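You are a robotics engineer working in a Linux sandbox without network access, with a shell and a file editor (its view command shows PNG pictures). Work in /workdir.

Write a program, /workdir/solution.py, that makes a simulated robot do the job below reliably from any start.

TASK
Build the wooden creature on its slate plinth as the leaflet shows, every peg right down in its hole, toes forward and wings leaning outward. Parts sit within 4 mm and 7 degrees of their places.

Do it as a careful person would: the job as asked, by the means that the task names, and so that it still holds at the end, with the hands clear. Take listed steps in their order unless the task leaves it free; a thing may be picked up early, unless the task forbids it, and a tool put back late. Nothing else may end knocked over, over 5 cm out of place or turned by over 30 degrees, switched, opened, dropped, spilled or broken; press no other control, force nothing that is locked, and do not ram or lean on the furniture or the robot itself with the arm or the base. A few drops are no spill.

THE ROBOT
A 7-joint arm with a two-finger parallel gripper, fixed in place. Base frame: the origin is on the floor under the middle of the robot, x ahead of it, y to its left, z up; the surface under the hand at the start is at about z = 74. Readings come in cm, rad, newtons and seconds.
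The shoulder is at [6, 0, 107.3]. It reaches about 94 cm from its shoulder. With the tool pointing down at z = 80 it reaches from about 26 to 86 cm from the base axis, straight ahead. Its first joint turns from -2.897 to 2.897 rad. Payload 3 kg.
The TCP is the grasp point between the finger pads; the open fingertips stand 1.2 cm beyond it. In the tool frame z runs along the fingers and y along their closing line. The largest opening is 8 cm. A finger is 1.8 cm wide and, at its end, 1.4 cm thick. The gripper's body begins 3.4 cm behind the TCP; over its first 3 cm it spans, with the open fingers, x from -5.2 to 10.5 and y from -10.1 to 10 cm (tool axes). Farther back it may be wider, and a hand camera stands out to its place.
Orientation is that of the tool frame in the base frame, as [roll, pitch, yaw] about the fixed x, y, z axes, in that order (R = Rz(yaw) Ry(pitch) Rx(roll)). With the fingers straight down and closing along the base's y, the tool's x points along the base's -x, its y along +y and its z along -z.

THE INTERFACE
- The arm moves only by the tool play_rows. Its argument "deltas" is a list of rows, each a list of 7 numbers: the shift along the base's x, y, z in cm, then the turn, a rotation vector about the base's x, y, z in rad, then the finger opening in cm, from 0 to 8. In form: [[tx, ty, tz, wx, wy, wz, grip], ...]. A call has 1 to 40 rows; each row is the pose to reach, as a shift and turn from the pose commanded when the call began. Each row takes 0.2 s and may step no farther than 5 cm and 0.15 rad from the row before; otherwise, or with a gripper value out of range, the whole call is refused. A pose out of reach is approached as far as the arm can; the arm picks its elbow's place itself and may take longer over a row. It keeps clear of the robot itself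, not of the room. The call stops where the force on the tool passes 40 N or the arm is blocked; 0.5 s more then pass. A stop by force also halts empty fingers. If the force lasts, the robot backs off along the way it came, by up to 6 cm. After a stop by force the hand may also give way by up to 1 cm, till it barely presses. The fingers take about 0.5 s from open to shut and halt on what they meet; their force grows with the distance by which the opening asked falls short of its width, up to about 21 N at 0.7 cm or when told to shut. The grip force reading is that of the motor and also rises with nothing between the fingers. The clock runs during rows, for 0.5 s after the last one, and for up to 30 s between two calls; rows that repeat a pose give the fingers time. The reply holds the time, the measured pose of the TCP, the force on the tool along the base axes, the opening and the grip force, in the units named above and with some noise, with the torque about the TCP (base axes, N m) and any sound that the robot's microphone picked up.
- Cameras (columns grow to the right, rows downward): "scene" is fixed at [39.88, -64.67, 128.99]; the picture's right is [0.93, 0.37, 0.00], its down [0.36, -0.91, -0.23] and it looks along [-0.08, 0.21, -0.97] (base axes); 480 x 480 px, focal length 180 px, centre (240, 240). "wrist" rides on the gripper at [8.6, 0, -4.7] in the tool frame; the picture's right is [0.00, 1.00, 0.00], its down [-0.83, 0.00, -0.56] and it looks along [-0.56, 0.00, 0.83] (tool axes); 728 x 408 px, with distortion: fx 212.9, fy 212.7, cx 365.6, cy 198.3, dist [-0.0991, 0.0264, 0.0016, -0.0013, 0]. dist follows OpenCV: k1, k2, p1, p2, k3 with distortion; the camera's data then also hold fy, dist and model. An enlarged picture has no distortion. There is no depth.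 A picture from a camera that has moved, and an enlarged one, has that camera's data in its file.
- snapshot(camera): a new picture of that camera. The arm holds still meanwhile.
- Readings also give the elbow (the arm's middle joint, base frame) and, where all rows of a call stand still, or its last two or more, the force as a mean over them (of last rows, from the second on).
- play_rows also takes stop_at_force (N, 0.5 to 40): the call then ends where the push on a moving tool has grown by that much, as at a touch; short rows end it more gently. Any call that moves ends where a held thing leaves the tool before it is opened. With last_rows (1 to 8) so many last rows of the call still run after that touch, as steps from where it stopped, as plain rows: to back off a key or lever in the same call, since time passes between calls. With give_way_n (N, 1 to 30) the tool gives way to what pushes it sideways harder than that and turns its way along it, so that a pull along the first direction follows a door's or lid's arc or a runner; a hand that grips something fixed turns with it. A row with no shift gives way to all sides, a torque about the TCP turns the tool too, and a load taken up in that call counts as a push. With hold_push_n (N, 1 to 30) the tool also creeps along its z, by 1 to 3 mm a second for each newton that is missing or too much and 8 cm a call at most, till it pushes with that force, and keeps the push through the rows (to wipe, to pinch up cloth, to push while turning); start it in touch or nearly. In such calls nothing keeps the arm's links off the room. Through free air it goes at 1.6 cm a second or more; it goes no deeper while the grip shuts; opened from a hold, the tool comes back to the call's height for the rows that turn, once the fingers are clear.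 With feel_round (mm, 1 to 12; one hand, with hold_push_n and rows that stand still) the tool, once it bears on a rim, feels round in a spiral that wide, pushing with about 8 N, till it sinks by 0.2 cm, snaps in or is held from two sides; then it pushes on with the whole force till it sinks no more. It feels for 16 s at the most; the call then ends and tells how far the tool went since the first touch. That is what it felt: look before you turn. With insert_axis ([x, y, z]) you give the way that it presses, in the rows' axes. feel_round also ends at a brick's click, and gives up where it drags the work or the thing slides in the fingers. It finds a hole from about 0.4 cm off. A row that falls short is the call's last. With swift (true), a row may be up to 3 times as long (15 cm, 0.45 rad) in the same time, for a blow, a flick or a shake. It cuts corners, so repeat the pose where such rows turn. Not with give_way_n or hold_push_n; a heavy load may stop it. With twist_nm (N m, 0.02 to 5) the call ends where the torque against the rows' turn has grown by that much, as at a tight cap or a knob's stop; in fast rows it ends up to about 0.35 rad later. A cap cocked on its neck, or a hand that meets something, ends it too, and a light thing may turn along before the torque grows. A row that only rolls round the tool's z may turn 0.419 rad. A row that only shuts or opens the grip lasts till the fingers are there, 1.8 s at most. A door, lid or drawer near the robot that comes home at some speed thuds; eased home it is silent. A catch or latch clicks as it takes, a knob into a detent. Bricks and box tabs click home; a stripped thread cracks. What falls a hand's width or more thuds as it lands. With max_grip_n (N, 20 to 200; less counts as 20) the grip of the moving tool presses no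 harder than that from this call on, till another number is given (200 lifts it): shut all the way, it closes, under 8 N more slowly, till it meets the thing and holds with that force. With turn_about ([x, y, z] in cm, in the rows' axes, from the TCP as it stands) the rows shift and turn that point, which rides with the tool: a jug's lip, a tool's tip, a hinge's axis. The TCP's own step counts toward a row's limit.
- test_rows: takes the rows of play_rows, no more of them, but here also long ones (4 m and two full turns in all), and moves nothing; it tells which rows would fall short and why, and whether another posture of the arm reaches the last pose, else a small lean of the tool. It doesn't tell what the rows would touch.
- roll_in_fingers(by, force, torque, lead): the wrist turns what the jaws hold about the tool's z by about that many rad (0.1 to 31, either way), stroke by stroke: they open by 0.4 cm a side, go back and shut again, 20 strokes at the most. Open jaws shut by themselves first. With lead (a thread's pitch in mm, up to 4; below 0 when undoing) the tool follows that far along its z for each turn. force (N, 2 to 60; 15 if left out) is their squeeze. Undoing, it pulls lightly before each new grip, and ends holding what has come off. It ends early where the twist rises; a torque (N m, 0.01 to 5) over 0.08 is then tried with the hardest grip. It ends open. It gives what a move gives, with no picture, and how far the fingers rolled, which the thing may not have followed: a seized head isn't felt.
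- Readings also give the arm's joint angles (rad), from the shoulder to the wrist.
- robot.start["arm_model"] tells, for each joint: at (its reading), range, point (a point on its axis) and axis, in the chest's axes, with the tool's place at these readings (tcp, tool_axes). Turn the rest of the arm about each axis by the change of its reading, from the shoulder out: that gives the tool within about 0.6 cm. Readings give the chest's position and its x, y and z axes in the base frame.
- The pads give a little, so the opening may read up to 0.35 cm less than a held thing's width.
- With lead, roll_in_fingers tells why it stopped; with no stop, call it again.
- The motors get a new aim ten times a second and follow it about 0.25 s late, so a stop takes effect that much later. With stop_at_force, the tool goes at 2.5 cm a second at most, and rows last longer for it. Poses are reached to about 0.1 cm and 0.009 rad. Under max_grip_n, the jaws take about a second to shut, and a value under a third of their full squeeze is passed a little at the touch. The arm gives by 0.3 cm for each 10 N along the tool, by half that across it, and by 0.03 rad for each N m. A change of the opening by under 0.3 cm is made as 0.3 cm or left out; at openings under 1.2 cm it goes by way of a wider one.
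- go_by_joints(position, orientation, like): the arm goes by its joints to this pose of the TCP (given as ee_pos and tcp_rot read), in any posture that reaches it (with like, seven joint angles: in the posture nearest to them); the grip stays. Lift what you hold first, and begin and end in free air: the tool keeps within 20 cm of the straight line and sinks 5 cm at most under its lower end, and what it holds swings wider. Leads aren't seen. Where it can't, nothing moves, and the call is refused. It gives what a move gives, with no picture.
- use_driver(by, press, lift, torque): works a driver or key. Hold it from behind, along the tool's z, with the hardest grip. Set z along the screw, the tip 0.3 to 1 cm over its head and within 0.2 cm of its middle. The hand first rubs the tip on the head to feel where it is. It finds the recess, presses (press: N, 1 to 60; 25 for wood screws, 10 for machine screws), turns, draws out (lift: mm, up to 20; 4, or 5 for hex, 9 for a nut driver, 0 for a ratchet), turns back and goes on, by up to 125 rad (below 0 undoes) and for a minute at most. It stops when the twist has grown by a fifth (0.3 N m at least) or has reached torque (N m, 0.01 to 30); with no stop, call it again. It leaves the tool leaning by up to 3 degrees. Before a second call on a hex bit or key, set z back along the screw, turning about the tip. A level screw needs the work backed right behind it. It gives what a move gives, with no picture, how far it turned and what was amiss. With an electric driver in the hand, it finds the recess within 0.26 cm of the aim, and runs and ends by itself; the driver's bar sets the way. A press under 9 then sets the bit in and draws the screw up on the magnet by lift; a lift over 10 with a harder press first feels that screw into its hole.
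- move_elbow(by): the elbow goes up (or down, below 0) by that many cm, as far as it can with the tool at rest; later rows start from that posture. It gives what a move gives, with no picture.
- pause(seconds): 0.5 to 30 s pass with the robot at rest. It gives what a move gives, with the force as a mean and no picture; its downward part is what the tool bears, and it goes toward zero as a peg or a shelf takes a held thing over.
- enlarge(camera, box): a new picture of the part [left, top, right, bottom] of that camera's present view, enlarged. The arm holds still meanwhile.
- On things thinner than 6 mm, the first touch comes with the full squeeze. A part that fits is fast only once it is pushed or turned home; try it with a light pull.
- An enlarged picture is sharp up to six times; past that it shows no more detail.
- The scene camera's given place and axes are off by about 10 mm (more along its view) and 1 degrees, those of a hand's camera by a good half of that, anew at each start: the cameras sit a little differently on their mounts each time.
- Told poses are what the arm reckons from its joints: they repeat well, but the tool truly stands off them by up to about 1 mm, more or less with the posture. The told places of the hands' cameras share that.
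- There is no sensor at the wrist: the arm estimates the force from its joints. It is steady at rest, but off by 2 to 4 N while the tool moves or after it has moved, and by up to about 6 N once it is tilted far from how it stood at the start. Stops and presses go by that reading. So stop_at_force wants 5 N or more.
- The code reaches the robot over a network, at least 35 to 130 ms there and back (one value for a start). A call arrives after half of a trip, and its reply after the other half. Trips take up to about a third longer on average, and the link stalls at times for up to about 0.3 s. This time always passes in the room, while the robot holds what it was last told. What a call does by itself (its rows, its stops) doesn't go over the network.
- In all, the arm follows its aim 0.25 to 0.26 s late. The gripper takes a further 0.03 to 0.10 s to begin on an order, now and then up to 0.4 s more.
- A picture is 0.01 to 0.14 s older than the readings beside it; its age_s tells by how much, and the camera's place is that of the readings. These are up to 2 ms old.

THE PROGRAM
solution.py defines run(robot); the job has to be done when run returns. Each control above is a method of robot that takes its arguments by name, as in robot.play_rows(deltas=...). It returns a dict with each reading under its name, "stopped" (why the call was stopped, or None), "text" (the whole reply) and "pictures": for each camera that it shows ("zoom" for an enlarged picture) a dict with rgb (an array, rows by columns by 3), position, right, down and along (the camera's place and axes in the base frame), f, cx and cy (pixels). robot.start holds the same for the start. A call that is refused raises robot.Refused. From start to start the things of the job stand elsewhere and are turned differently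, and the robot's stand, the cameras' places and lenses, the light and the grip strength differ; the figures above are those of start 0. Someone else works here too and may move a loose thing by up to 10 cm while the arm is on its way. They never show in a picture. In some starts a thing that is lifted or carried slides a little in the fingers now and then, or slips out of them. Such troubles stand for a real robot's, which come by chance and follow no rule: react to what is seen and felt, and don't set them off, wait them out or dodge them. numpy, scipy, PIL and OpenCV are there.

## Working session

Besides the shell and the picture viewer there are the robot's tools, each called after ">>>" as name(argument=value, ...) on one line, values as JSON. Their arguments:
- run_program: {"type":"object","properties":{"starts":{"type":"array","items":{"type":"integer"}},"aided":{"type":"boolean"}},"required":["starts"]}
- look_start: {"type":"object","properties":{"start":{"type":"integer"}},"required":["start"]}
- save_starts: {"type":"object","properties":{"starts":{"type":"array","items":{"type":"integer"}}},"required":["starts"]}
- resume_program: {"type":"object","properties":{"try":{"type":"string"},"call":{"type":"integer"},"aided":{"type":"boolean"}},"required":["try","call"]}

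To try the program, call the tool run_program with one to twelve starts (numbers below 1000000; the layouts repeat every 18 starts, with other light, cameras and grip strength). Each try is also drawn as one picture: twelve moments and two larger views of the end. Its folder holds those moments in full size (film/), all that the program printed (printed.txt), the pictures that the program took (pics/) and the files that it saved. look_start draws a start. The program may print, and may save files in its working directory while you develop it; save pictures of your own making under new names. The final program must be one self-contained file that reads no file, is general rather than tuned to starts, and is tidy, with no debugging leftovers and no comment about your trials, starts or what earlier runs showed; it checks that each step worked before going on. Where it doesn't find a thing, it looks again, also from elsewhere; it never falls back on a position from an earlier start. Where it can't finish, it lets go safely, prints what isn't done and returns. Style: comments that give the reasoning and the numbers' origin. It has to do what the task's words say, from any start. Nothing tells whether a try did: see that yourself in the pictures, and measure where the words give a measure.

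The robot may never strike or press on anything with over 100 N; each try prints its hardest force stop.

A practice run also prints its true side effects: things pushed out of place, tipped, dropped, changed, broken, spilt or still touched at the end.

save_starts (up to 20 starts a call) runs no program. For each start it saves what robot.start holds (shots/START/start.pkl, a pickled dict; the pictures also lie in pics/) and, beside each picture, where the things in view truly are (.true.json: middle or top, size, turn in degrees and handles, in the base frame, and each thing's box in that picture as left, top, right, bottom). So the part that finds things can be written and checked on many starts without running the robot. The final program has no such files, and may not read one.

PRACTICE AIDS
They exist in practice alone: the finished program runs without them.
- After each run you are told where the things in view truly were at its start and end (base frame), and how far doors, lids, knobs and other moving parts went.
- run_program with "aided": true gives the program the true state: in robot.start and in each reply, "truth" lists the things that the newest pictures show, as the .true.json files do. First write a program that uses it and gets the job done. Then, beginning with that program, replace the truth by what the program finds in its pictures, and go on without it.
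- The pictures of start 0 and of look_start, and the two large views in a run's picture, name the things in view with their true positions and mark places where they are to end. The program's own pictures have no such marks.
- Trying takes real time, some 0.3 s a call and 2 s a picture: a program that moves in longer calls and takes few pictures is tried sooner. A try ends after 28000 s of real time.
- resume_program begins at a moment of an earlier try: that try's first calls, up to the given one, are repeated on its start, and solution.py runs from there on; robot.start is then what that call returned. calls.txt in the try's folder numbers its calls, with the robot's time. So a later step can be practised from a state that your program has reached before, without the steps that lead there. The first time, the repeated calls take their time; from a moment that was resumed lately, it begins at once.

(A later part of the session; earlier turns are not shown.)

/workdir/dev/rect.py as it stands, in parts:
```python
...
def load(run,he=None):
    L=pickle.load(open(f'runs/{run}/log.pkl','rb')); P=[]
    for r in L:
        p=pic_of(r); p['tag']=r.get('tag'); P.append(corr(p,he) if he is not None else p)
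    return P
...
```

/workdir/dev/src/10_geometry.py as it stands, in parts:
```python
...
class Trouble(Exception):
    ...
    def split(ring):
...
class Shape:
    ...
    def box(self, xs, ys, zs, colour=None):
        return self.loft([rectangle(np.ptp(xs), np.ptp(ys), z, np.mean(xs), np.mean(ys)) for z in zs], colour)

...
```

>>> run_program(starts=[500,501,502,503,504,505])

```text
start 500: the program ran to its end; ended at 1315 s after 987 calls; force stops 0; side effects: none; picture: runs/056_start500/film.png
truly, at the start (base frame, cm): slim front leg middle [79.8, -2.8, 75.3], turned -100.0 degrees; slim front leg middle [66.8, 24.1, 75.3], turned -100.0 degrees; big hind leg middle [74.1, 6.1, 78.0], turned -166.0 degrees; big hind leg middle [72.9, -0.5, 78.0], turned -54.0 degrees; creature body middle [56.0, -13.6, 77.1], turned -90.0 degrees; creature neck middle [61.7, 27.7, 75.8], turned 89.0 degrees; plumed tail middle [75.0, -8.8, 79.7], turned -90.0 degrees; red crest middle [65.0, -25.1, 77.1], turned -90.0 degrees; orange crest middle [56.0, -25.6, 76.6], turned -90.0 degrees; left wing middle [66.7, -10.1, 75.8], turned 28.0 degrees; right wing middle [80.4, 28.3, 75.3], turned 173.0 degrees; yellow ruff middle [56.0, 32.5, 75.9], turned -90.0 degrees; creature head middle [54.1, 22.0, 76.3], turned -114.0 degrees; cream horn middle [51.9, 45.8, 75.0], turned -5.0 degrees; cream horn middle [79.7, 36.0, 75.3], turned 2.0 degrees; slate plinth middle [58.5, 7.0, 75.9], turned -90.0 degrees
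truly, at the end (base frame, cm): slim front leg middle [57.0, 11.1, 79.4], turned -90.0 degrees; big hind leg middle [57.0, 3.6, 79.4], turned -90.0 degrees; creature body middle [58.5, 7.0, 84.3], turned -90.0 degrees; creature neck middle [58.5, 12.0, 88.5], turned -90.0 degrees; plumed tail middle [58.5, -0.7, 90.0], turned -90.0 degrees; red crest middle [58.5, 6.3, 87.5], turned -90.0 degrees; orange crest middle [58.5, 4.2, 87.0], turned -90.0 degrees; left wing middle [55.7, 6.4, 89.8], turned -90.0 degrees; right wing middle [61.3, 6.3, 89.8], turned -90.0 degrees; yellow ruff middle [58.5, 12.9, 90.4], turned -90.0 degrees; creature head middle [58.5, 14.3, 92.5], turned -89.0 degrees; cream horn middle [59.5, 12.6, 95.3], turned -136.0 degrees; cream horn middle [57.4, 12.5, 95.3], turned 22.0 degrees; slate plinth middle [58.5, 7.0, 75.9], turned -90.0 degrees; model parts board middle [66.0, 7.0, 75.2], turned -90.0 degrees; creature leaflet middle [93.5, 12.0, 87.3], turned -90.0 degrees
Setback: the head is not where it was
The creature is built.

start 501: the program ran to its end; ended at 1339 s after 1027 calls; force stops 1, the hardest at 45 N; side effects: none; picture: runs/056_start501/film.png
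truly, at the start (base frame, cm): slim front leg middle [71.5, 0.1, 75.3], turned -130.0 degrees; slim front leg middle [61.2, 15.9, 75.3], turned 156.0 degrees; big hind leg middle [67.7, -18.7, 78.0], turned 86.0 degrees; big hind leg middle [68.2, -10.5, 78.0], turned -11.0 degrees; creature body middle [56.0, -23.5, 77.1], turned -90.0 degrees; creature neck middle [72.7, 15.6, 75.8], turned 150.0 degrees; plumed tail middle [75.0, -18.8, 79.7], turned -90.0 degrees; red crest middle [65.0, -35.1, 77.1], turned -90.0 degrees; orange crest middle [56.0, -35.6, 76.6], turned -90.0 degrees; left wing middle [81.5, -28.0, 74.6], turned -134.0 degrees; right wing middle [62.3, 26.1, 75.1], turned -13.0 degrees; yellow ruff middle [56.0, 22.5, 75.9], turned -90.0 degrees; creature head middle [45.4, 12.0, 75.7], turned -136.0 degrees; cream horn middle [55.3, 16.1, 75.3], turned 165.0 degrees; cream horn middle [80.8, 33.1, 75.3], turned 152.0 degrees; slate plinth middle [58.5, -3.0, 75.9], turned -90.0 degrees
truly, at the end (base frame, cm): creature body middle [58.5, -3.0, 84.3], turned -90.0 degrees; creature neck middle [58.5, 2.0, 88.5], turned -90.0 degrees; plumed tail middle [58.6, -10.7, 90.0], turned -90.0 degrees; red crest middle [58.6, -3.8, 87.5], turned -90.0 degrees; orange crest middle [58.6, -5.9, 87.0], turned -90.0 degrees; left wing middle [55.7, -3.8, 89.8], turned -90.0 degrees; right wing middle [61.4, -3.7, 89.8], turned -90.0 degrees; yellow ruff middle [58.5, 3.0, 90.4], turned -91.0 degrees; creature head middle [58.5, 4.4, 92.4], turned -90.0 degrees; cream horn middle [59.5, 2.7, 95.3], turned -49.0 degrees; cream horn middle [57.5, 2.7, 95.3], turned 34.0 degrees; slate plinth middle [58.5, -3.0, 75.9], turned -90.0 degrees; model parts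 board middle [66.0, -3.0, 75.2], turned -90.0 degrees; creature leaflet middle [93.1, 3.1, 87.3], turned -90.0 degrees
Setback: the fingers met something on their way to the front leg
Setback: the body slipped out of the fingers
Setback: the arm was stopped on its way (stopped in row 21: the force on the tool passed its limit at 45 N (the readings are from after the stop); the commanded pose is now the measured one)
The creature is built.

start 502: the program ran to its end; ended at 1989 s after 1437 calls; force stops 0; side effects: none; picture: runs/056_start502/film.png
truly, at the start (base frame, cm): slim front leg middle [44.9, -58.6, 75.3], turned 120.0 degrees; slim front leg middle [69.0, -45.1, 75.3], turned -110.0 degrees; big hind leg middle [54.0, -49.4, 78.0], turned -125.0 degrees; big hind leg middle [41.8, -50.5, 78.0], turned 45.0 degrees; creature body middle [22.9, -56.3, 77.1], turned -135.0 degrees; creature neck middle [77.7, -35.0, 75.8], turned 21.0 degrees; plumed tail middle [39.7, -66.4, 79.7], turned -135.0 degrees; red crest middle [21.1, -70.8, 77.1], turned -135.0 degrees; left wing middle [28.6, -73.0, 76.0], turned -139.0 degrees; right wing middle [76.0, -23.2, 75.6], turned -29.0 degrees; yellow ruff middle [55.5, -23.7, 75.9], turned -135.0 degrees; creature head middle [37.3, -13.5, 75.7], turned 22.0 degrees; cream horn middle [77.6, -29.7, 75.3], turned 37.0 degrees
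truly, at the end (base frame, cm): big hind leg middle [37.9, -47.1, 79.4], turned -135.0 degrees; big hind leg middle [35.7, -44.9, 79.4], turned -135.0 degrees; creature body middle [39.2, -43.6, 84.3], turned -135.0 degrees; creature neck middle [42.8, -40.0, 88.5], turned -135.0 degrees; plumed tail middle [33.8, -49.0, 90.0], turned -135.0 degrees; red crest middle [38.7, -44.1, 87.5], turned -135.0 degrees; orange crest middle [37.2, -45.5, 87.0], turned -135.0 degrees; left wing middle [36.8, -42.0, 89.8], turned -135.0 degrees; right wing middle [40.7, -46.1, 89.8], turned -135.0 degrees; yellow ruff middle [43.4, -39.3, 90.4], turned -136.0 degrees; creature head middle [44.5, -38.3, 92.4], turned -135.0 degrees; cream horn middle [44.0, -40.2, 95.3], turned 170.0 degrees; cream horn middle [42.6, -38.7, 95.3], turned -10.0 degrees; slate plinth middle [39.3, -43.5, 75.9], turned -135.0 degrees; model parts board middle [44.6, -48.8, 75.2], turned -135.0 degrees; creature leaflet middle [67.5, -64.7, 87.3], turned -135.0 degrees
Setback: the arm was stopped on its way (stopped in row 5: the held thing left the tool; the commanded pose is now the measured one)
Setback: the arm was stopped on its way (stopped in row 4: the held thing left the tool; the commanded pose is now the measured one)
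Setback: the front leg is no longer where it was
Setback: the front leg slipped out of the fingers
Setback: the body slipped out of the fingers
Setback: the left wing did not come up freely
Setback: the arm finds no way in
The creature is built.

start 503: the program ran to its end; ended at 1689 s after 1147 calls; force stops 0; side effects: none; picture: runs/056_start503/film.png
truly, at the start (base frame, cm): slim front leg middle [75.1, 0.4, 75.3], turned 85.0 degrees; slim front leg middle [70.3, 36.1, 75.3], turned -86.0 degrees; big hind leg middle [69.3, -2.9, 78.0], turned 49.0 degrees; big hind leg middle [71.5, 10.2, 78.0], turned -10.0 degrees; creature body middle [56.0, -13.5, 77.1], turned -90.0 degrees; creature neck middle [70.4, 40.9, 75.8], turned -69.0 degrees; plumed tail middle [75.0, -8.8, 79.7], turned -90.0 degrees; red crest middle [65.0, -25.1, 77.1], turned -90.0 degrees; orange crest middle [56.0, -25.5, 76.6], turned -90.0 degrees; left wing middle [72.6, -15.4, 74.9], turned -34.0 degrees; right wing middle [81.4, 44.9, 75.2], turned -61.0 degrees; yellow ruff middle [56.0, 32.5, 75.9], turned -90.0 degrees; creature head middle [38.7, 32.5, 75.7], turned -122.0 degrees; cream horn middle [49.3, 21.3, 74.7], turned -78.0 degrees; cream horn middle [77.7, 28.1, 75.3], turned -96.0 degrees; folded red t-shirt middle [60.0, -46.4, 77.1], turned -89.0 degrees
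truly, at the end (base frame, cm): slim front leg middle [56.9, 11.1, 79.4], turned -90.0 degrees; big hind leg middle [57.0, 3.6, 79.4], turned -90.0 degrees; creature body middle [58.5, 7.0, 84.3], turned -90.0 degrees; plumed tail middle [58.5, -0.7, 90.0], turned -90.0 degrees; red crest middle [58.5, 6.2, 87.5], turned -90.0 degrees; orange crest middle [58.5, 4.1, 87.0], turned -90.0 degrees; left wing middle [55.6, 6.2, 89.8], turned -90.0 degrees; right wing middle [61.3, 6.3, 89.8], turned -90.0 degrees; yellow ruff middle [58.5, 12.9, 90.4], turned -90.0 degrees; creature head middle [58.4, 14.4, 92.4], turned -90.0 degrees; cream horn middle [59.5, 12.8, 95.3], turned 0.0 degrees; cream horn middle [57.4, 12.7, 95.3], turned 10.0 degrees; slate plinth middle [58.5, 7.0, 75.9], turned -90.0 degrees; model parts board middle [66.0, 7.0, 75.2], turned -90.0 degrees; creature leaflet middle [93.5, 12.0, 87.3], turned -90.0 degrees
Setback: the head is no longer where it was
Setback: the fingers did not close on the horn as they should
Setback: the fingers did not close on the horn as they should
The creature is built.

start 504: the program ran to its end; ended at 1326 s after 951 calls; force stops 0; side effects: none; picture: runs/056_start504/film.png
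truly, at the start (base frame, cm): slim front leg middle [61.7, -46.9, 75.3], turned 62.0 degrees; slim front leg middle [72.5, -28.7, 75.3], turned -36.0 degrees; big hind leg middle [44.8, -51.7, 78.0], turned -11.0 degrees; big hind leg middle [53.5, -51.5, 78.0], turned -81.0 degrees; creature body middle [26.5, -52.7, 77.1], turned -135.0 degrees; creature neck middle [73.5, -20.5, 75.8], turned 63.0 degrees; plumed tail middle [43.2, -62.8, 79.7], turned -135.0 degrees; red crest middle [24.7, -67.3, 77.1], turned -135.0 degrees; orange crest middle [18.0, -61.2, 76.6], turned -135.0 degrees; left wing middle [28.5, -69.9, 74.9], turned 63.0 degrees; right wing middle [82.0, -24.4, 75.1], turned 143.0 degrees; yellow ruff middle [59.0, -20.2, 75.9], turned -135.0 degrees; creature head middle [35.6, -12.4, 75.7], turned -110.0 degrees; cream horn middle [41.0, -25.6, 74.7], turned -20.0 degrees; cream horn middle [64.1, -33.2, 75.3], turned -168.0 degrees; slate plinth middle [42.8, -40.0, 75.9], turned -135.0 degrees
truly, at the end (base frame, cm): big hind leg middle [39.2, -41.4, 79.4], turned -135.0 degrees; creature body middle [42.7, -40.0, 84.3], turned -135.0 degrees; creature neck middle [46.2, -36.5, 88.5], turned -135.0 degrees; plumed tail middle [37.3, -45.5, 90.0], turned -135.0 degrees; red crest middle [42.2, -40.6, 87.5], turned -135.0 degrees; orange crest middle [40.7, -42.1, 87.0], turned -134.0 degrees; left wing middle [40.2, -38.5, 89.8], turned -135.0 degrees; right wing middle [44.2, -42.6, 89.8], turned -135.0 degrees; yellow ruff middle [46.9, -35.8, 90.4], turned -136.0 degrees; creature head middle [47.9, -34.7, 92.4], turned -135.0 degrees; cream horn middle [46.0, -35.2, 95.3], turned -65.0 degrees; cream horn middle [47.5, -36.6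, 95.3], turned -80.0 degrees; slate plinth middle [42.8, -40.0, 75.9], turned -135.0 degrees; model parts board middle [48.1, -45.3, 75.2], turned -135.0 degrees; creature leaflet middle [71.0, -61.2, 87.3], turned -135.0 degrees
The creature is built.

start 505: the program ran to its end; ended at 2445 s after 1501 calls; force stops 0; side effects: none; picture: runs/056_start505/film.png
truly, at the start (base frame, cm): slim front leg middle [70.0, 7.7, 75.3], turned 116.0 degrees; slim front leg middle [82.6, 42.2, 75.0], turned -170.0 degrees; big hind leg middle [65.8, 18.2, 78.0], turned 94.0 degrees; big hind leg middle [79.8, -5.1, 78.0], turned -34.0 degrees; creature body middle [56.0, -8.5, 77.1], turned -90.0 degrees; creature neck middle [68.6, 37.1, 75.8], turned 179.0 degrees; plumed tail middle [75.0, -3.8, 79.7], turned -90.0 degrees; red crest middle [65.0, -20.1, 77.1], turned -90.0 degrees; left wing middle [70.1, -15.9, 74.9], turned 0.0 degrees; right wing middle [71.7, 50.9, 75.0], turned -135.0 degrees; yellow ruff middle [56.0, 37.5, 75.9], turned -90.0 degrees; creature head middle [55.5, 50.8, 76.1], turned -138.0 degrees; cream horn middle [45.2, 26.7, 74.7], turned 67.0 degrees; cream horn middle [79.4, 48.4, 75.3], turned 46.0 degrees; folded red t-shirt middle [60.0, -41.4, 77.1], turned -89.0 degrees; folded red t-shirt middle [61.0, -41.0, 75.0], turned -91.0 degrees
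truly, at the end (base frame, cm): creature body middle [58.5, 12.0, 84.3], turned -89.0 degrees; creature neck middle [58.4, 17.0, 88.5], turned -89.0 degrees; plumed tail middle [58.6, 4.3, 90.0], turned -89.0 degrees; red crest middle [58.5, 11.2, 87.5], turned -89.0 degrees; orange crest middle [58.5, 9.1, 87.0], turned -89.0 degrees; left wing middle [55.7, 11.3, 89.8], turned -89.0 degrees; right wing middle [61.3, 11.3, 89.8], turned -89.0 degrees; yellow ruff middle [58.4, 17.9, 90.4], turned -89.0 degrees; creature head middle [58.4, 19.4, 92.4], turned -89.0 degrees; cream horn middle [57.4, 17.7, 95.3], turned 44.0 degrees; cream horn middle [59.5, 17.7, 95.3], turned 60.0 degrees; slate plinth middle [58.5, 12.0, 75.9], turned -90.0 degrees; model parts board middle [66.0, 12.0, 75.2], turned -90.0 degrees; creature leaflet middle [93.5, 17.0, 87.3], turned -90.0 degrees
Setback: the fingers did not close on the right wing as they should
Setback: the horn is not where it was
The creature is built.
```

```bash
cd /workdir; cat runs/056_start501/printed.txt | cut -c1-200; grep -n -i "stop\|force" runs/056_start501/calls.txt | head; sed -n '/^SURROUNDINGS/,/^def /p' dev/src/20_models.py; sed -n '/^class Heights/,/^class Grasps/p' dev/src/40_planning.py; sed -n '/^class Kinematics/,$p' dev/src/*.py | head -110
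```

```text
Setback: the fingers met something on their way to the front leg
Setback: the body slipped out of the fingers
Setback: the arm was stopped on its way (stopped in row 21: the force on the tool passed its limit at 45 N (the readings are from after the stop); the commanded pose is now the measured one)
The creature is built.
SURROUNDINGS = (Shape("surroundings", "any")
                .loft([rectangle(44, 40, -0.6, 4.7, -45), rectangle(44, 21, 26.5, 4.7, -54.5)])
                .box((-90, 90), (-70, -46), (-0.6, 90)).box((-90, -44.5), (-14, 12), (-0.6, 4.5))
                .box((-90, -37), (-46, -27.5), (-0.6, 3)).box((48, 90), (-46, -20), (-0.6, 12)).done(10.0))

# The gripper in the tool frame; a finger's y starts at its pad's face.
PAD_X, PAD_Z, EYE = 0.9, (-0.5, 1.2), (8.6, 0, -4.7)
FINGER = (Shape("finger", "any").box((-PAD_X, PAD_X), (0, 1.4), PAD_Z)
          .loft([rectangle(2.1, 0.9, -2.1, 0, 1.95), rectangle(1.8, 0.6, -0.5, 0, 1.1)])
          .box((-1.05, 1.05), (1.2, 2.4), (-3.4, -2.1)).done(1.0))
HAND = (Shape("hand", "any").box((-2, 2), (-10.1, 10.1), (-10.8, -3.4)).box((-5.2, -2), (-1.5, 1.5), (-8.1, -4.3))
        .box((7.1, 10.5), (-1.3, 1.3), (-8.1, -4.8)).box((2, 7.7), (-1.3, 1.3), (-10, -6))
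        .box((-7.3, 7.3), (-7.3, 7.3), (-16, -11)).done(5.0))
PALM = Shape("palm", "any").box((-2, 2), (-10.1, 10.1), (-10.8, -3.4)).done(5.0)


def finger_poses(opening):
class Heights:
    """How high things stand on and around the board, widened by several margins.

    The hand always comes from above, so all that is under a thing's top counts as taken.
    """
    CELL, LOW, SIZE = 0.125, np.array([-70.0, -55.0]), np.array([1120, 880])
    MARGINS = np.array([0.1, 0.25, 0.5, 0.9, 1.5, 2.2])
    ARM_MARGINS = np.array([0.5, 1.5, 3.0])
    RISES = np.array([0.05, 0.07, 0.35, 0.63, 1.05, 1.54])      # heights are better known than places

    def __init__(self, board, things, under=None):
        self.board, self.into = board, inverse(board)
        if under is None:
            self.layers = np.zeros((len(self.MARGINS), *self.SIZE), np.float32)
            self.layers += (TABLE - MAT + self.RISES)[:, None, None]
        else:
            self.layers = under.layers.copy()
        for thing in things:
            for (corners, _), planes in zip(thing.shape.pieces, thing.shape.planes):
                T = self.into @ thing.T
                self._add(carry(T, corners), planes @ inverse(T))

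    def plus(self, things):
        return Heights(self.board, things, self)

    def _add(self, corners, planes):
        low, high = (np.clip((v - self.LOW) / self.CELL, 0, self.SIZE).astype(int)
                     for v in (corners.min(0)[:2] - 2.5, corners.max(0)[:2] + 2.5))
        if np.any(high <= low):
            return
        x, y = (self.LOW[i] + (np.arange(low[i], high[i]) + 0.5) * self.CELL for i in (0, 1))
        top, bottom = np.full((len(x), len(y)), corners[:, 2].max()), -np.inf
        for a, b, c, d in planes:
            z = -(a * x[:, None] + b * y + d - 0.01) / (c if abs(c) > 1e-4 else 1e-4)
            top, bottom = (np.minimum(top, z), bottom) if c > -1e-4 else (top, np.maximum(bottom, z))
        top = np.where((top > bottom) & (top > corners[:, 2].min()), top, -99).astype(np.float32)
        for layer, margin, rise in zip(self.layers, self.MARGINS, self.RISES):
            disc = cv2.getStructuringElement(cv2.MORPH_ELLIPSE, (2 * round(margin / self.CELL) + 1,) * 2)
            patch = layer[low[0]:high[0], low[1]:high[1]]
            np.maximum(patch, cv2.dilate(top, disc) + rise, out=patch)

    def _cells(self, local):
        i, j = (np.clip((local[..., k] - float(self.LOW[k])) / self.CELL, 0, int(self.SIZE[k]) - 1).astype(np.int32)
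                for k in (0, 1))
        return i * int(self.SIZE[1]) + j

    def top(self, points, layer=0):
        """The height of what stands at these places, or within that layer's margin of them."""
        cells = self._cells(carry(self.into, points))
        return self.layers[layer].ravel()[cells] - self.RISES[layer] + self.board[2, 3]

    def room(self, poses, points):
        """For each pose, the widest margin that all the points keep; 0 if they keep none."""
        if len(poses) > 1000:       # a few at a time, to spare memory
            return np.concatenate([self.room(poses[k:k + 1000], points) for k in range(0, len(poses), 1000)])
        poses, points = np.float32(self.into @ np.asarray(poses)), np.float32(points)
        kept = np.full(len(poses), len(self.MARGINS))
        for some in (points[::12], points):     # a few points rule out most poses, and fast
            free = np.flatnonzero(kept)
            local = poses[free, :3, :3] @ some.T + poses[free, :3, 3:]
            cells, z = self._cells(np.moveaxis(local, 1, -1)), local[:, 2]
            for k, layer in enumerate(self.layers):
                clear = (z > layer.ravel()[cells]).all(1) & (kept[free] > k)
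                kept[free[~clear]] = k
                free, cells, z = free[clear], cells[clear], z[clear]
        return np.r_[0, self.MARGINS][kept]

    def balls(self):
        """On a 1 cm grid, how low the middle of one of the arm's balls may come, for each of ARM_MARGINS."""
        tops = self.layers[0].reshape(self.SIZE[0] // 8, 8, -1, 8).max((1, 3))
        lows = []
        for radius in Kinematics.BALL + self.ARM_MARGINS:
            x, y = np.mgrid[-int(radius):int(radius) + 1, -int(radius):int(radius) + 1]
            squared = radius ** 2 - x ** 2 - y ** 2
            lows.append(grey_dilation(tops, footprint=squared > 0, structure=np.sqrt(np.abs(squared))))
        return np.array(lows)

    def arm_room(self, centres):
        """For each posture, how many of the margins all of its balls keep."""
        local = carry(self.into, centres)
        i, j = np.moveaxis(np.clip((local[..., :2] - self.LOW).astype(int), 0, self.SIZE // 8 - 1), -1, 0)
        return (local[..., 2] > self.balls[:, i, j]).all(-1).sum(0)

    def finger_room(self, poses, opening):
        room = np.full(len(poses), np.inf)
        for side in finger_poses(0):
            fingers, free = poses @ side, room > 0
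            fingers[:, :3, 3] += fingers[:, :3, 1] * np.reshape(opening, (-1, 1)) / 2
            room[free] = np.minimum(room[free], self.room(fingers[free], FINGER.skin(0.4)))
        return room

    def gripper_room(self, poses, opening):
        """The hand's body is sampled coarsely, so 0.4 cm of its margin do not count."""
        poses = np.asarray(poses)
        room = self.finger_room(poses, opening)
        room[room > 0] = np.clip(self.room(poses[room > 0], HAND.skin(1.2)) - 0.4, 0, room[room > 0])
        return room


class Kinematics:
    """The arm's model, to tell beforehand how well it reaches a pose."""
    SHOULDER = np.array([6.0, 0.0, 107.3])
    BALL = 5.3                  # the links are covered with balls of this radius
    # The forearm's balls, back from the wrist and to the left: it bends round the wrist on that side.
    FOREARM = np.array([(38, 0), (32, 0), (26, 0), (21, 0.5), (16, 1.5), (16, 4.5), (11, 3), (11, 6), (5.5, 4.5),
                        (5.5, 7.5), (0, -1), (0, 4.5), (0, 8.5)])

    def __init__(self, start):
        model, axes, chest = start["arm_model"], np.array(start["chest axes"]).T, np.array(start["chest position"])
        self.at, (self.low, self.high) = np.array(model["at"]), np.array(model["range"]).T.copy()
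        self.low[3] = 0.45      # here the elbow is stretched; beyond, it would bend the other way
        self.points, self.axes = np.array(model["point"]) @ axes.T + chest, unit(np.array(model["axis"]) @ axes.T)
        self.tool = pose(axes @ model["tcp"] + chest,
                         Rotation.from_matrix(axes @ np.array(model["tool_axes"]).T).as_matrix())
        self.cross = np.array([np.cross(np.eye(3), axis) for axis in self.axes])
        _, _, (points,), (axes,) = self.forward(np.array([(0, 0.5, 0, 1.7, 0, 0.9, 0)]))
        self.back, self.left = np.sign(axes[4] @ (points[3] - points[4])), np.sign(axes[5] @ EY)

    def forward(self, q):
        """For many postures: the tool's place and axes, and the joints' points and axes."""
        R, t, points, axes = np.tile(np.eye(3), (len(q), 1, 1)), np.zeros((len(q), 3)), [], []
        for point, axis, K, angle in zip(self.points, self.axes, self.cross, (q - self.at).T[..., None, None]):
            points.append(R @ point + t)
            axes.append(R @ axis)
            R = R @ (np.eye(3) + np.sin(angle) * K + (1 - np.cos(angle)) * (K @ K))
            t = points[-1] - R @ point
        return R @ self.tool[:3, 3] + t, R @ self.tool[:3, :3], np.stack(points, 1), np.stack(axes, 1)

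    def solve(self, poses, q, steps, elbow_up=False):
        """Goes from the postures q by the least joint motion, as the robot does; also tells which got there."""
        for step in range(steps + 1):
            p, R, points, axes = self.forward(q)
            turns = turn_vector(poses[:, :3, :3] @ R.transpose(0, 2, 1))
            error = np.c_[(poses[:, :3, 3] - p) / 30, turns][..., None]     # 30 cm count as much as a radian
            if step == steps or not elbow_up and np.abs(error).max() < 1e-3:
                break
            J = np.concatenate([np.cross(axes, p[:, None] - points) / 30, axes], 2).transpose(0, 2, 1)
            ease = np.zeros((len(q), 7, 1))
            if elbow_up and step < steps - 3:
                ease[:, :3, 0] = 0.1 * np.cross(axes[:, :3], points[:, 3:4] - points[:, :3])[..., 2]
            JT = J.transpose(0, 2, 1)
            inverted = JT @ np.linalg.inv(J @ JT + 1e-4 * np.eye(6))
            move = (inverted @ error + np.clip(ease - inverted @ (J @ ease), -0.2, 0.2))[..., 0]
            move *= 0.5 / np.maximum(np.abs(move).max(1), 0.5)[:, None]
            q = np.clip(q + move, self.low + 0.08, self.high - 0.08)
        return q, np.linalg.norm(error[..., 0], axis=1) < 0.005

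    def strain(self, q, heights):
        """How near postures come to the joints' limits and the links to things; infinite where they would touch."""
        p, R, points, axes = self.forward(q)
        forearm = points[:, None, 4] + (self.FOREARM * (self.back, self.left)) @ axes[:, 4:6]
        wrist = p[:, None] - np.array([[17], [21], [25]]) * R[:, None, :, 2]
        near = np.array([np.inf, 1.5, 0.4, 0])[heights.arm_room(np.concatenate([forearm, wrist], 1))]
        tight = np.maximum(0, 0.5 - np.minimum(q - self.low, self.high - q))
        stretched = np.maximum(0, 1.15 - q[:, 3])           # from here on, less than 4 cm of reach are left
        return near + 6 * (tight ** 2).sum(1) + 3 * stretched ** 2 + 0.12 * q[:, 4] ** 2

    def reach(self, poses, heights):
        """The easiest posture with the elbow up for each pose, out of three ways to set the wrist, and its strain."""
        poses, wrists = np.asarray(poses), np.array([(0, 0.9), (1.5, 0.9), (-1.5, 0.9)])
        many, (twist, bend) = np.repeat(poses, len(wrists), 0), np.tile(wrists, (len(poses), 1)).T
        azimuth = np.arctan2(many[:, 1, 3], many[:, 0, 3] - self.SHOULDER[0])
        q = np.tile([0, 0.5, 0, 1.7, 0, 0, (self.low[6] + self.high[6]) / 2], (len(many), 1))
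        q[:, 0], q[:, 4], q[:, 5] = azimuth, twist, bend
        _, R, _, axes = self.forward(q)
        q[:, 6] += (turn_vector(many[:, :3, :3] @ R.transpose(0, 2, 1)) * axes[:, 6]).sum(1).clip(-2.6, 2.6)
        q, there = self.solve(many, q, 20, elbow_up=True)
        strain = np.where(there, self.strain(q, heights), np.inf).reshape(len(poses), -1)
        return q.reshape(len(poses), -1, 7)[np.arange(len(poses)), strain.argmin(1)], strain.min(1)


# ---------------------------------------------------------------------------- grasps

GAP = 0.3                       # each finger passes a part by at least this much


def spare(shape, into):
    """How far above its place a part in a rough grasp may have to be let go. A crest slides down into its hole."""
    return 0.2 if not into else 1.2 if shape in (RED_CREST, ORANGE_CREST) else 0.0


class Grasps:
class Kinematics:
    """The arm's model, to tell beforehand how well it reaches a pose."""
    SHOULDER = np.array([6.0, 0.0, 107.3])
    BALL = 5.3                  # the links are covered with balls of this radius
    # The forearm's balls, back from the wrist and to the left: it bends round the wrist on that side.
    FOREARM = np.array([(38, 0), (32, 0), (26, 0), (21, 0.5), (16, 1.5), (16, 4.5), (11, 3), (11, 6), (5.5, 4.5),
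                        (5.5, 7.5), (0, -1), (0, 4.5), (0, 8.5)])

    def __init__(self, start):
        model, axes, chest = start["arm_model"], np.array(start["chest axes"]).T, np.array(start["chest position"])
        self.at, (self.low, self.high) = np.array(model["at"]), np.array(model["range"]).T.copy()
        self.low[3] = 0.45      # here the elbow is stretched; beyond, it would bend the other way
        self.points, self.axes = np.array(model["point"]) @ axes.T + chest, unit(np.array(model["axis"]) @ axes.T)
        self.tool = pose(axes @ model["tcp"] + chest,
                         Rotation.from_matrix(axes @ np.array(model["tool_axes"]).T).as_matrix())
        self.cross = np.array([np.cross(np.eye(3), axis) for axis in self.axes])
        _, _, (points,), (axes,) = self.forward(np.array([(0, 0.5, 0, 1.7, 0, 0.9, 0)]))
        self.back, self.left = np.sign(axes[4] @ (points[3] - points[4])), np.sign(axes[5] @ EY)

    def forward(self, q):
        """For many postures: the tool's place and axes, and the joints' points and axes."""
        R, t, points, axes = np.tile(np.eye(3), (len(q), 1, 1)), np.zeros((len(q), 3)), [], []
        for point, axis, K, angle in zip(self.points, self.axes, self.cross, (q - self.at).T[..., None, None]):
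            points.append(R @ point + t)
            axes.append(R @ axis)
            R = R @ (np.eye(3) + np.sin(angle) * K + (1 - np.cos(angle)) * (K @ K))
            t = points[-1] - R @ point
        return R @ self.tool[:3, 3] + t, R @ self.tool[:3, :3], np.stack(points, 1), np.stack(axes, 1)

    def solve(self, poses, q, steps, elbow_up=False):
        """Goes from the postures q by the least joint motion, as the robot does; also tells which got there."""
        for step in range(steps + 1):
            p, R, points, axes = self.forward(q)
            turns = turn_vector(poses[:, :3, :3] @ R.transpose(0, 2, 1))
            error = np.c_[(poses[:, :3, 3] - p) / 30, turns][..., None]     # 30 cm count as much as a radian
            if step == steps or not elbow_up and np.abs(error).max() < 1e-3:
                break
            J = np.concatenate([np.cross(axes, p[:, None] - points) / 30, axes], 2).transpose(0, 2, 1)
            ease = np.zeros((len(q), 7, 1))
            if elbow_up and step < steps - 3:
                ease[:, :3, 0] = 0.1 * np.cross(axes[:, :3], points[:, 3:4] - points[:, :3])[..., 2]
            JT = J.transpose(0, 2, 1)
            inverted = JT @ np.linalg.inv(J @ JT + 1e-4 * np.eye(6))
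            move = (inverted @ error + np.clip(ease - inverted @ (J @ ease), -0.2, 0.2))[..., 0]
            move *= 0.5 / np.maximum(np.abs(move).max(1), 0.5)[:, None]
            q = np.clip(q + move, self.low + 0.08, self.high - 0.08)
        return q, np.linalg.norm(error[..., 0], axis=1) < 0.005

    def strain(self, q, heights):
        """How near postures come to the joints' limits and the links to things; infinite where they would touch."""
        p, R, points, axes = self.forward(q)
        forearm = points[:, None, 4] + (self.FOREARM * (self.back, self.left)) @ axes[:, 4:6]
        wrist = p[:, None] - np.array([[17], [21], [25]]) * R[:, None, :, 2]
        near = np.array([np.inf, 1.5, 0.4, 0])[heights.arm_room(np.concatenate([forearm, wrist], 1))]
        tight = np.maximum(0, 0.5 - np.minimum(q - self.low, self.high - q))
        stretched = np.maximum(0, 1.15 - q[:, 3])           # from here on, less than 4 cm of reach are left
        return near + 6 * (tight ** 2).sum(1) + 3 * stretched ** 2 + 0.12 * q[:, 4] ** 2

    def reach(self, poses, heights):
        """The easiest posture with the elbow up for each pose, out of three ways to set the wrist, and its strain."""
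        poses, wrists = np.asarray(poses), np.array([(0, 0.9), (1.5, 0.9), (-1.5, 0.9)])
        many, (twist, bend) = np.repeat(poses, len(wrists), 0), np.tile(wrists, (len(poses), 1)).T
        azimuth = np.arctan2(many[:, 1, 3], many[:, 0, 3] - self.SHOULDER[0])
        q = np.tile([0, 0.5, 0, 1.7, 0, 0, (self.low[6] + self.high[6]) / 2], (len(many), 1))
        q[:, 0], q[:, 4], q[:, 5] = azimuth, twist, bend
        _, R, _, axes = self.forward(q)
        q[:, 6] += (turn_vector(many[:, :3, :3] @ R.transpose(0, 2, 1)) * axes[:, 6]).sum(1).clip(-2.6, 2.6)
        q, there = self.solve(many, q, 20, elbow_up=True)
        strain = np.where(there, self.strain(q, heights), np.inf).reshape(len(poses), -1)
        return q.reshape(len(poses), -1, 7)[np.arange(len(poses)), strain.argmin(1)], strain.min(1)


# ---------------------------------------------------------------------------- grasps

GAP = 0.3                       # each finger passes a part by at least this much


def spare(shape, into):
    """How far above its place a part in a rough grasp may have to be let go. A crest slides down into its hole."""
    return 0.2 if not into else 1.2 if shape in (RED_CREST, ORANGE_CREST) else 0.0


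class Grasps:
    """Ways to hold a part: the tool's poses in the part's frame, with widths and costs.

    Firm grasps square the part up between the pads; the others will do to shift it, but not to build it in.
    Grasps of the same way differ by a small shift only.
    """

    def __init__(self, found, firm):
        self.poses, self.widths, self.costs, ways = map(np.array, zip(*found))
        self.ways, self.firm = np.unique(ways, axis=0, return_inverse=True)[1].ravel(), firm
        self.dev_pinches = ways[:, 0]  # DEV


def pad_places(skin, width):
    """Places of the pads about a pinch, with how poor their hold is there. The skin is in the tool's frame."""
    _, y, z = skin.T
    out = np.abs(y) - width / 2
    faces = [skin[(out > -0.09) & (side * y > 0)] for side in (1, -1)]
    proud, wide, high = skin[out > 0.07], skin[out > GAP - 0.1], skin[z < -2.9 + 0.3]
    for dx, dz in itertools.product((0, 0.25, -0.25, 0.5, -0.5, 0.75, -0.75), (0, -0.35, -0.6, -0.75, -0.9, -1.05)):
        def under_pad(points, margin, back=PAD_Z[0]):
            return ((np.abs(points[:, 0] - dx) < PAD_X + margin) & (points[:, 2] - dz < PAD_Z[1] + margin)
                    & (points[:, 2] - dz > back - margin))
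        rise, aside = dz - high[:, 2], high[:, 0] - dx
        # The part keeps 0.5 cm from the palm, the box on one side of it, and the camera and its bracket on the other.
        headroom = np.array([np.inf, 3.8, 2.9, 5.5, 4.3])[np.digitize(aside, (-5.7, -2.5, 2.5, 6.6))]
        if under_pad(proud, 0.08).any() or under_pad(wide, 0.08, -9).any() or np.any(rise > headroom):
            continue
```

View /workdir/runs/056_start501/film.png

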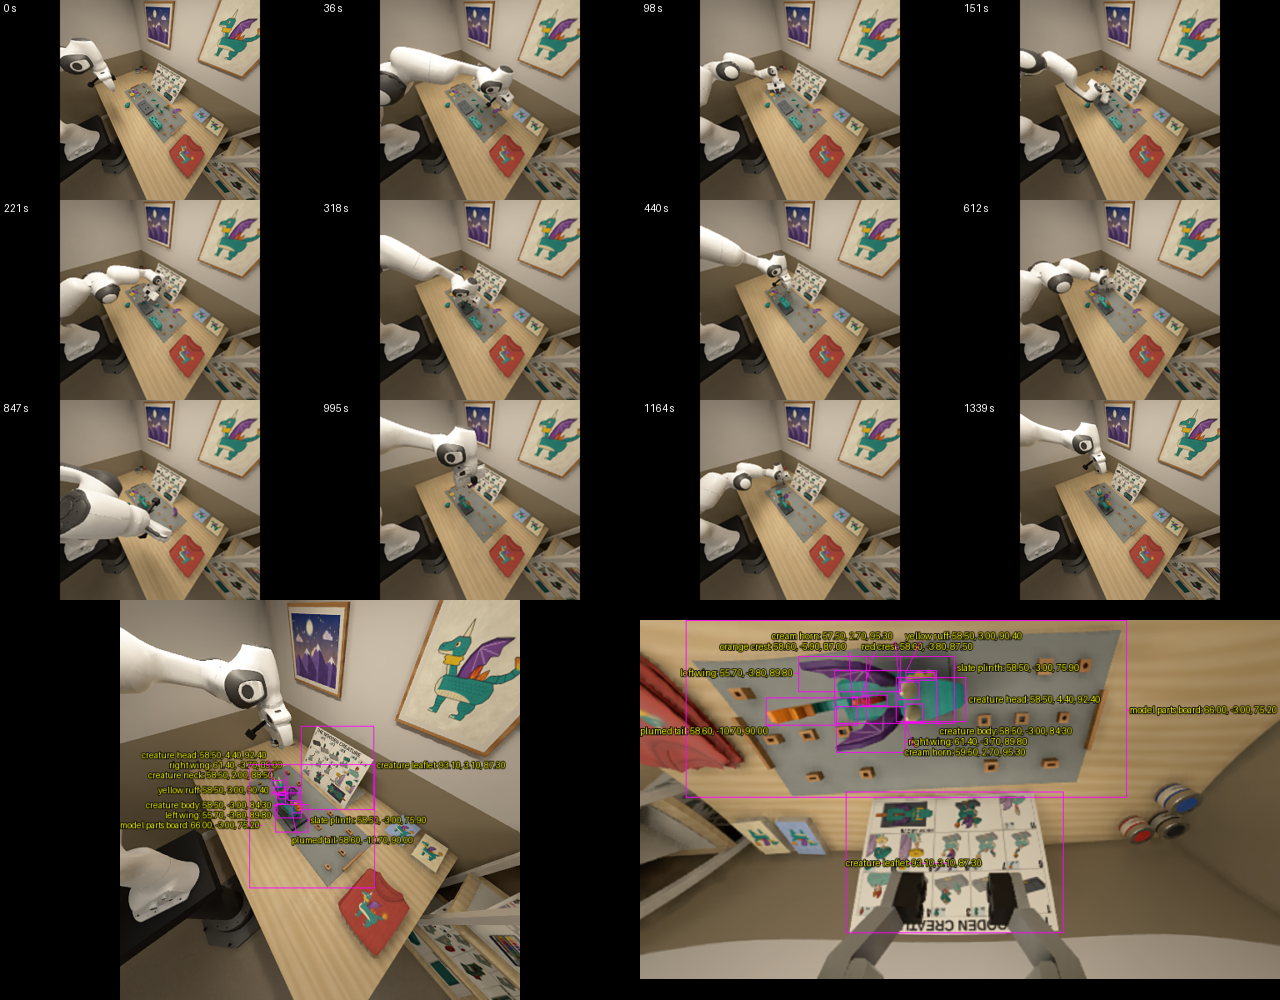

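```bash
cd /workdir/runs/056_start501; python - <<'EOF'
import json,glob,numpy as np,cv2
fs=sorted(glob.glob('pics/*_zoom.json'),key=lambda f:int(f.split('/')[1].split('_')[0]))
P=[(int(f.split('/')[1].split('_')[0]),json.load(open(f))) for f in fs]
t=np.array([58.5,-3,77.2])
for i,(k,d) in enumerate(P):
    r=np.linalg.norm(np.array(d['position'])-t)
    if (abs(r-38)<.4 and abs(d['position'][2]-77.2-35)<.5) or (abs(r-42)<.4 and abs(d['position'][2]-77.2-38.7)<.5): print('follow',k,d['position'],'| before:',[(a,b['position']) for a,b in P[i-3:i]])
a,b=[cv2.imread(f) for f in (sorted(glob.glob('film/*'))[0],sorted(glob.glob('film/*'))[-1])]; print(a.shape)
s=a.shape[0]/400; box=lambda im:np.float32(cv2.cvtColor(im,6))[int(150*s):int(200*s),int(200*s):int(250*s)]
print(cv2.phaseCorrelate(box(a),box(b)))
EOF
grep -ho "leaflet[^}]*" /workdir/shots/{15,10,7,14}/pics/*scene.true.json | cut -c1-120; python -c "
import json
for k in (15,10,7,14):
    d=json.load(open(f'/workdir/shots/{k}/pics/000_scene.true.json')); d=d if isinstance(d,list) else d.get('things',d)
    print(k,[x for x in d if 'leaflet' in str(x)])
" | cut -c1-300
```

```text
(400, 640, 3)
((-3.071588333528336, -37.84675171640324), -0.004476493453979492)
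15 []
10 []
7 []
14 []
```

```bash
cd /workdir/runs/056_start501; python - <<'EOF'
import json,glob,numpy as np,cv2
fs=sorted(glob.glob('pics/*_zoom.json'),key=lambda f:int(f.split('/')[1].split('_')[0]))
P=[(int(f.split('/')[1].split('_')[0]),json.load(open(f))) for f in fs]
t=np.array([58.5,-3,77.2])
for i,(k,d) in enumerate(P):
    if d['position'][2]>110.3: print('follow?',k,d['position'],'| before:',[(a,b['position']) for a,b in P[i-2:i]])
a,b=[cv2.imread(f) for f in (sorted(glob.glob('film/*'))[0],sorted(glob.glob('film/*'))[-1])]
box=lambda im:np.float32(cv2.cvtColor(im,6))[150:190,330:365]
print(cv2.phaseCorrelate(box(a),box(b)))
cv2.imwrite('/workdir/dev/t.png',np.hstack([cv2.resize(x[110:230,280:400],None,fx=4,fy=4,interpolation=2) for x in (a,b,cv2.absdiff(a,b)*2)]))
EOF
```

```text
follow? 94 [48.87, -14.35, 112.98] | before: [(78, [57.46, 22.87, 88.72]), (83, [61.53, 17.39, 88.12])]
follow? 97 [50.13, 8.85, 113.0] | before: [(83, [61.53, 17.39, 88.12]), (94, [48.87, -14.35, 112.98])]
follow? 329 [48.51, -14.19, 113.0] | before: [(305, [50.71, -31.7, 93.18]), (313, [56.09, -14.85, 85.94])]
follow? 332 [49.71, 9.16, 113.03] | before: [(313, [56.09, -14.85, 85.94]), (329, [48.51, -14.19, 113.0])]
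follow? 636 [49.09, -14.12, 112.95] | before: [(621, [71.35, -24.62, 87.1]), (624, [77.98, -35.57, 89.02])]
follow? 640 [50.03, 9.24, 113.03] | before: [(624, [77.98, -35.57, 89.02]), (636, [49.09, -14.12, 112.95])]
((-0.01110955551324011, 0.013590726496186534), 1.001812406256795)
```

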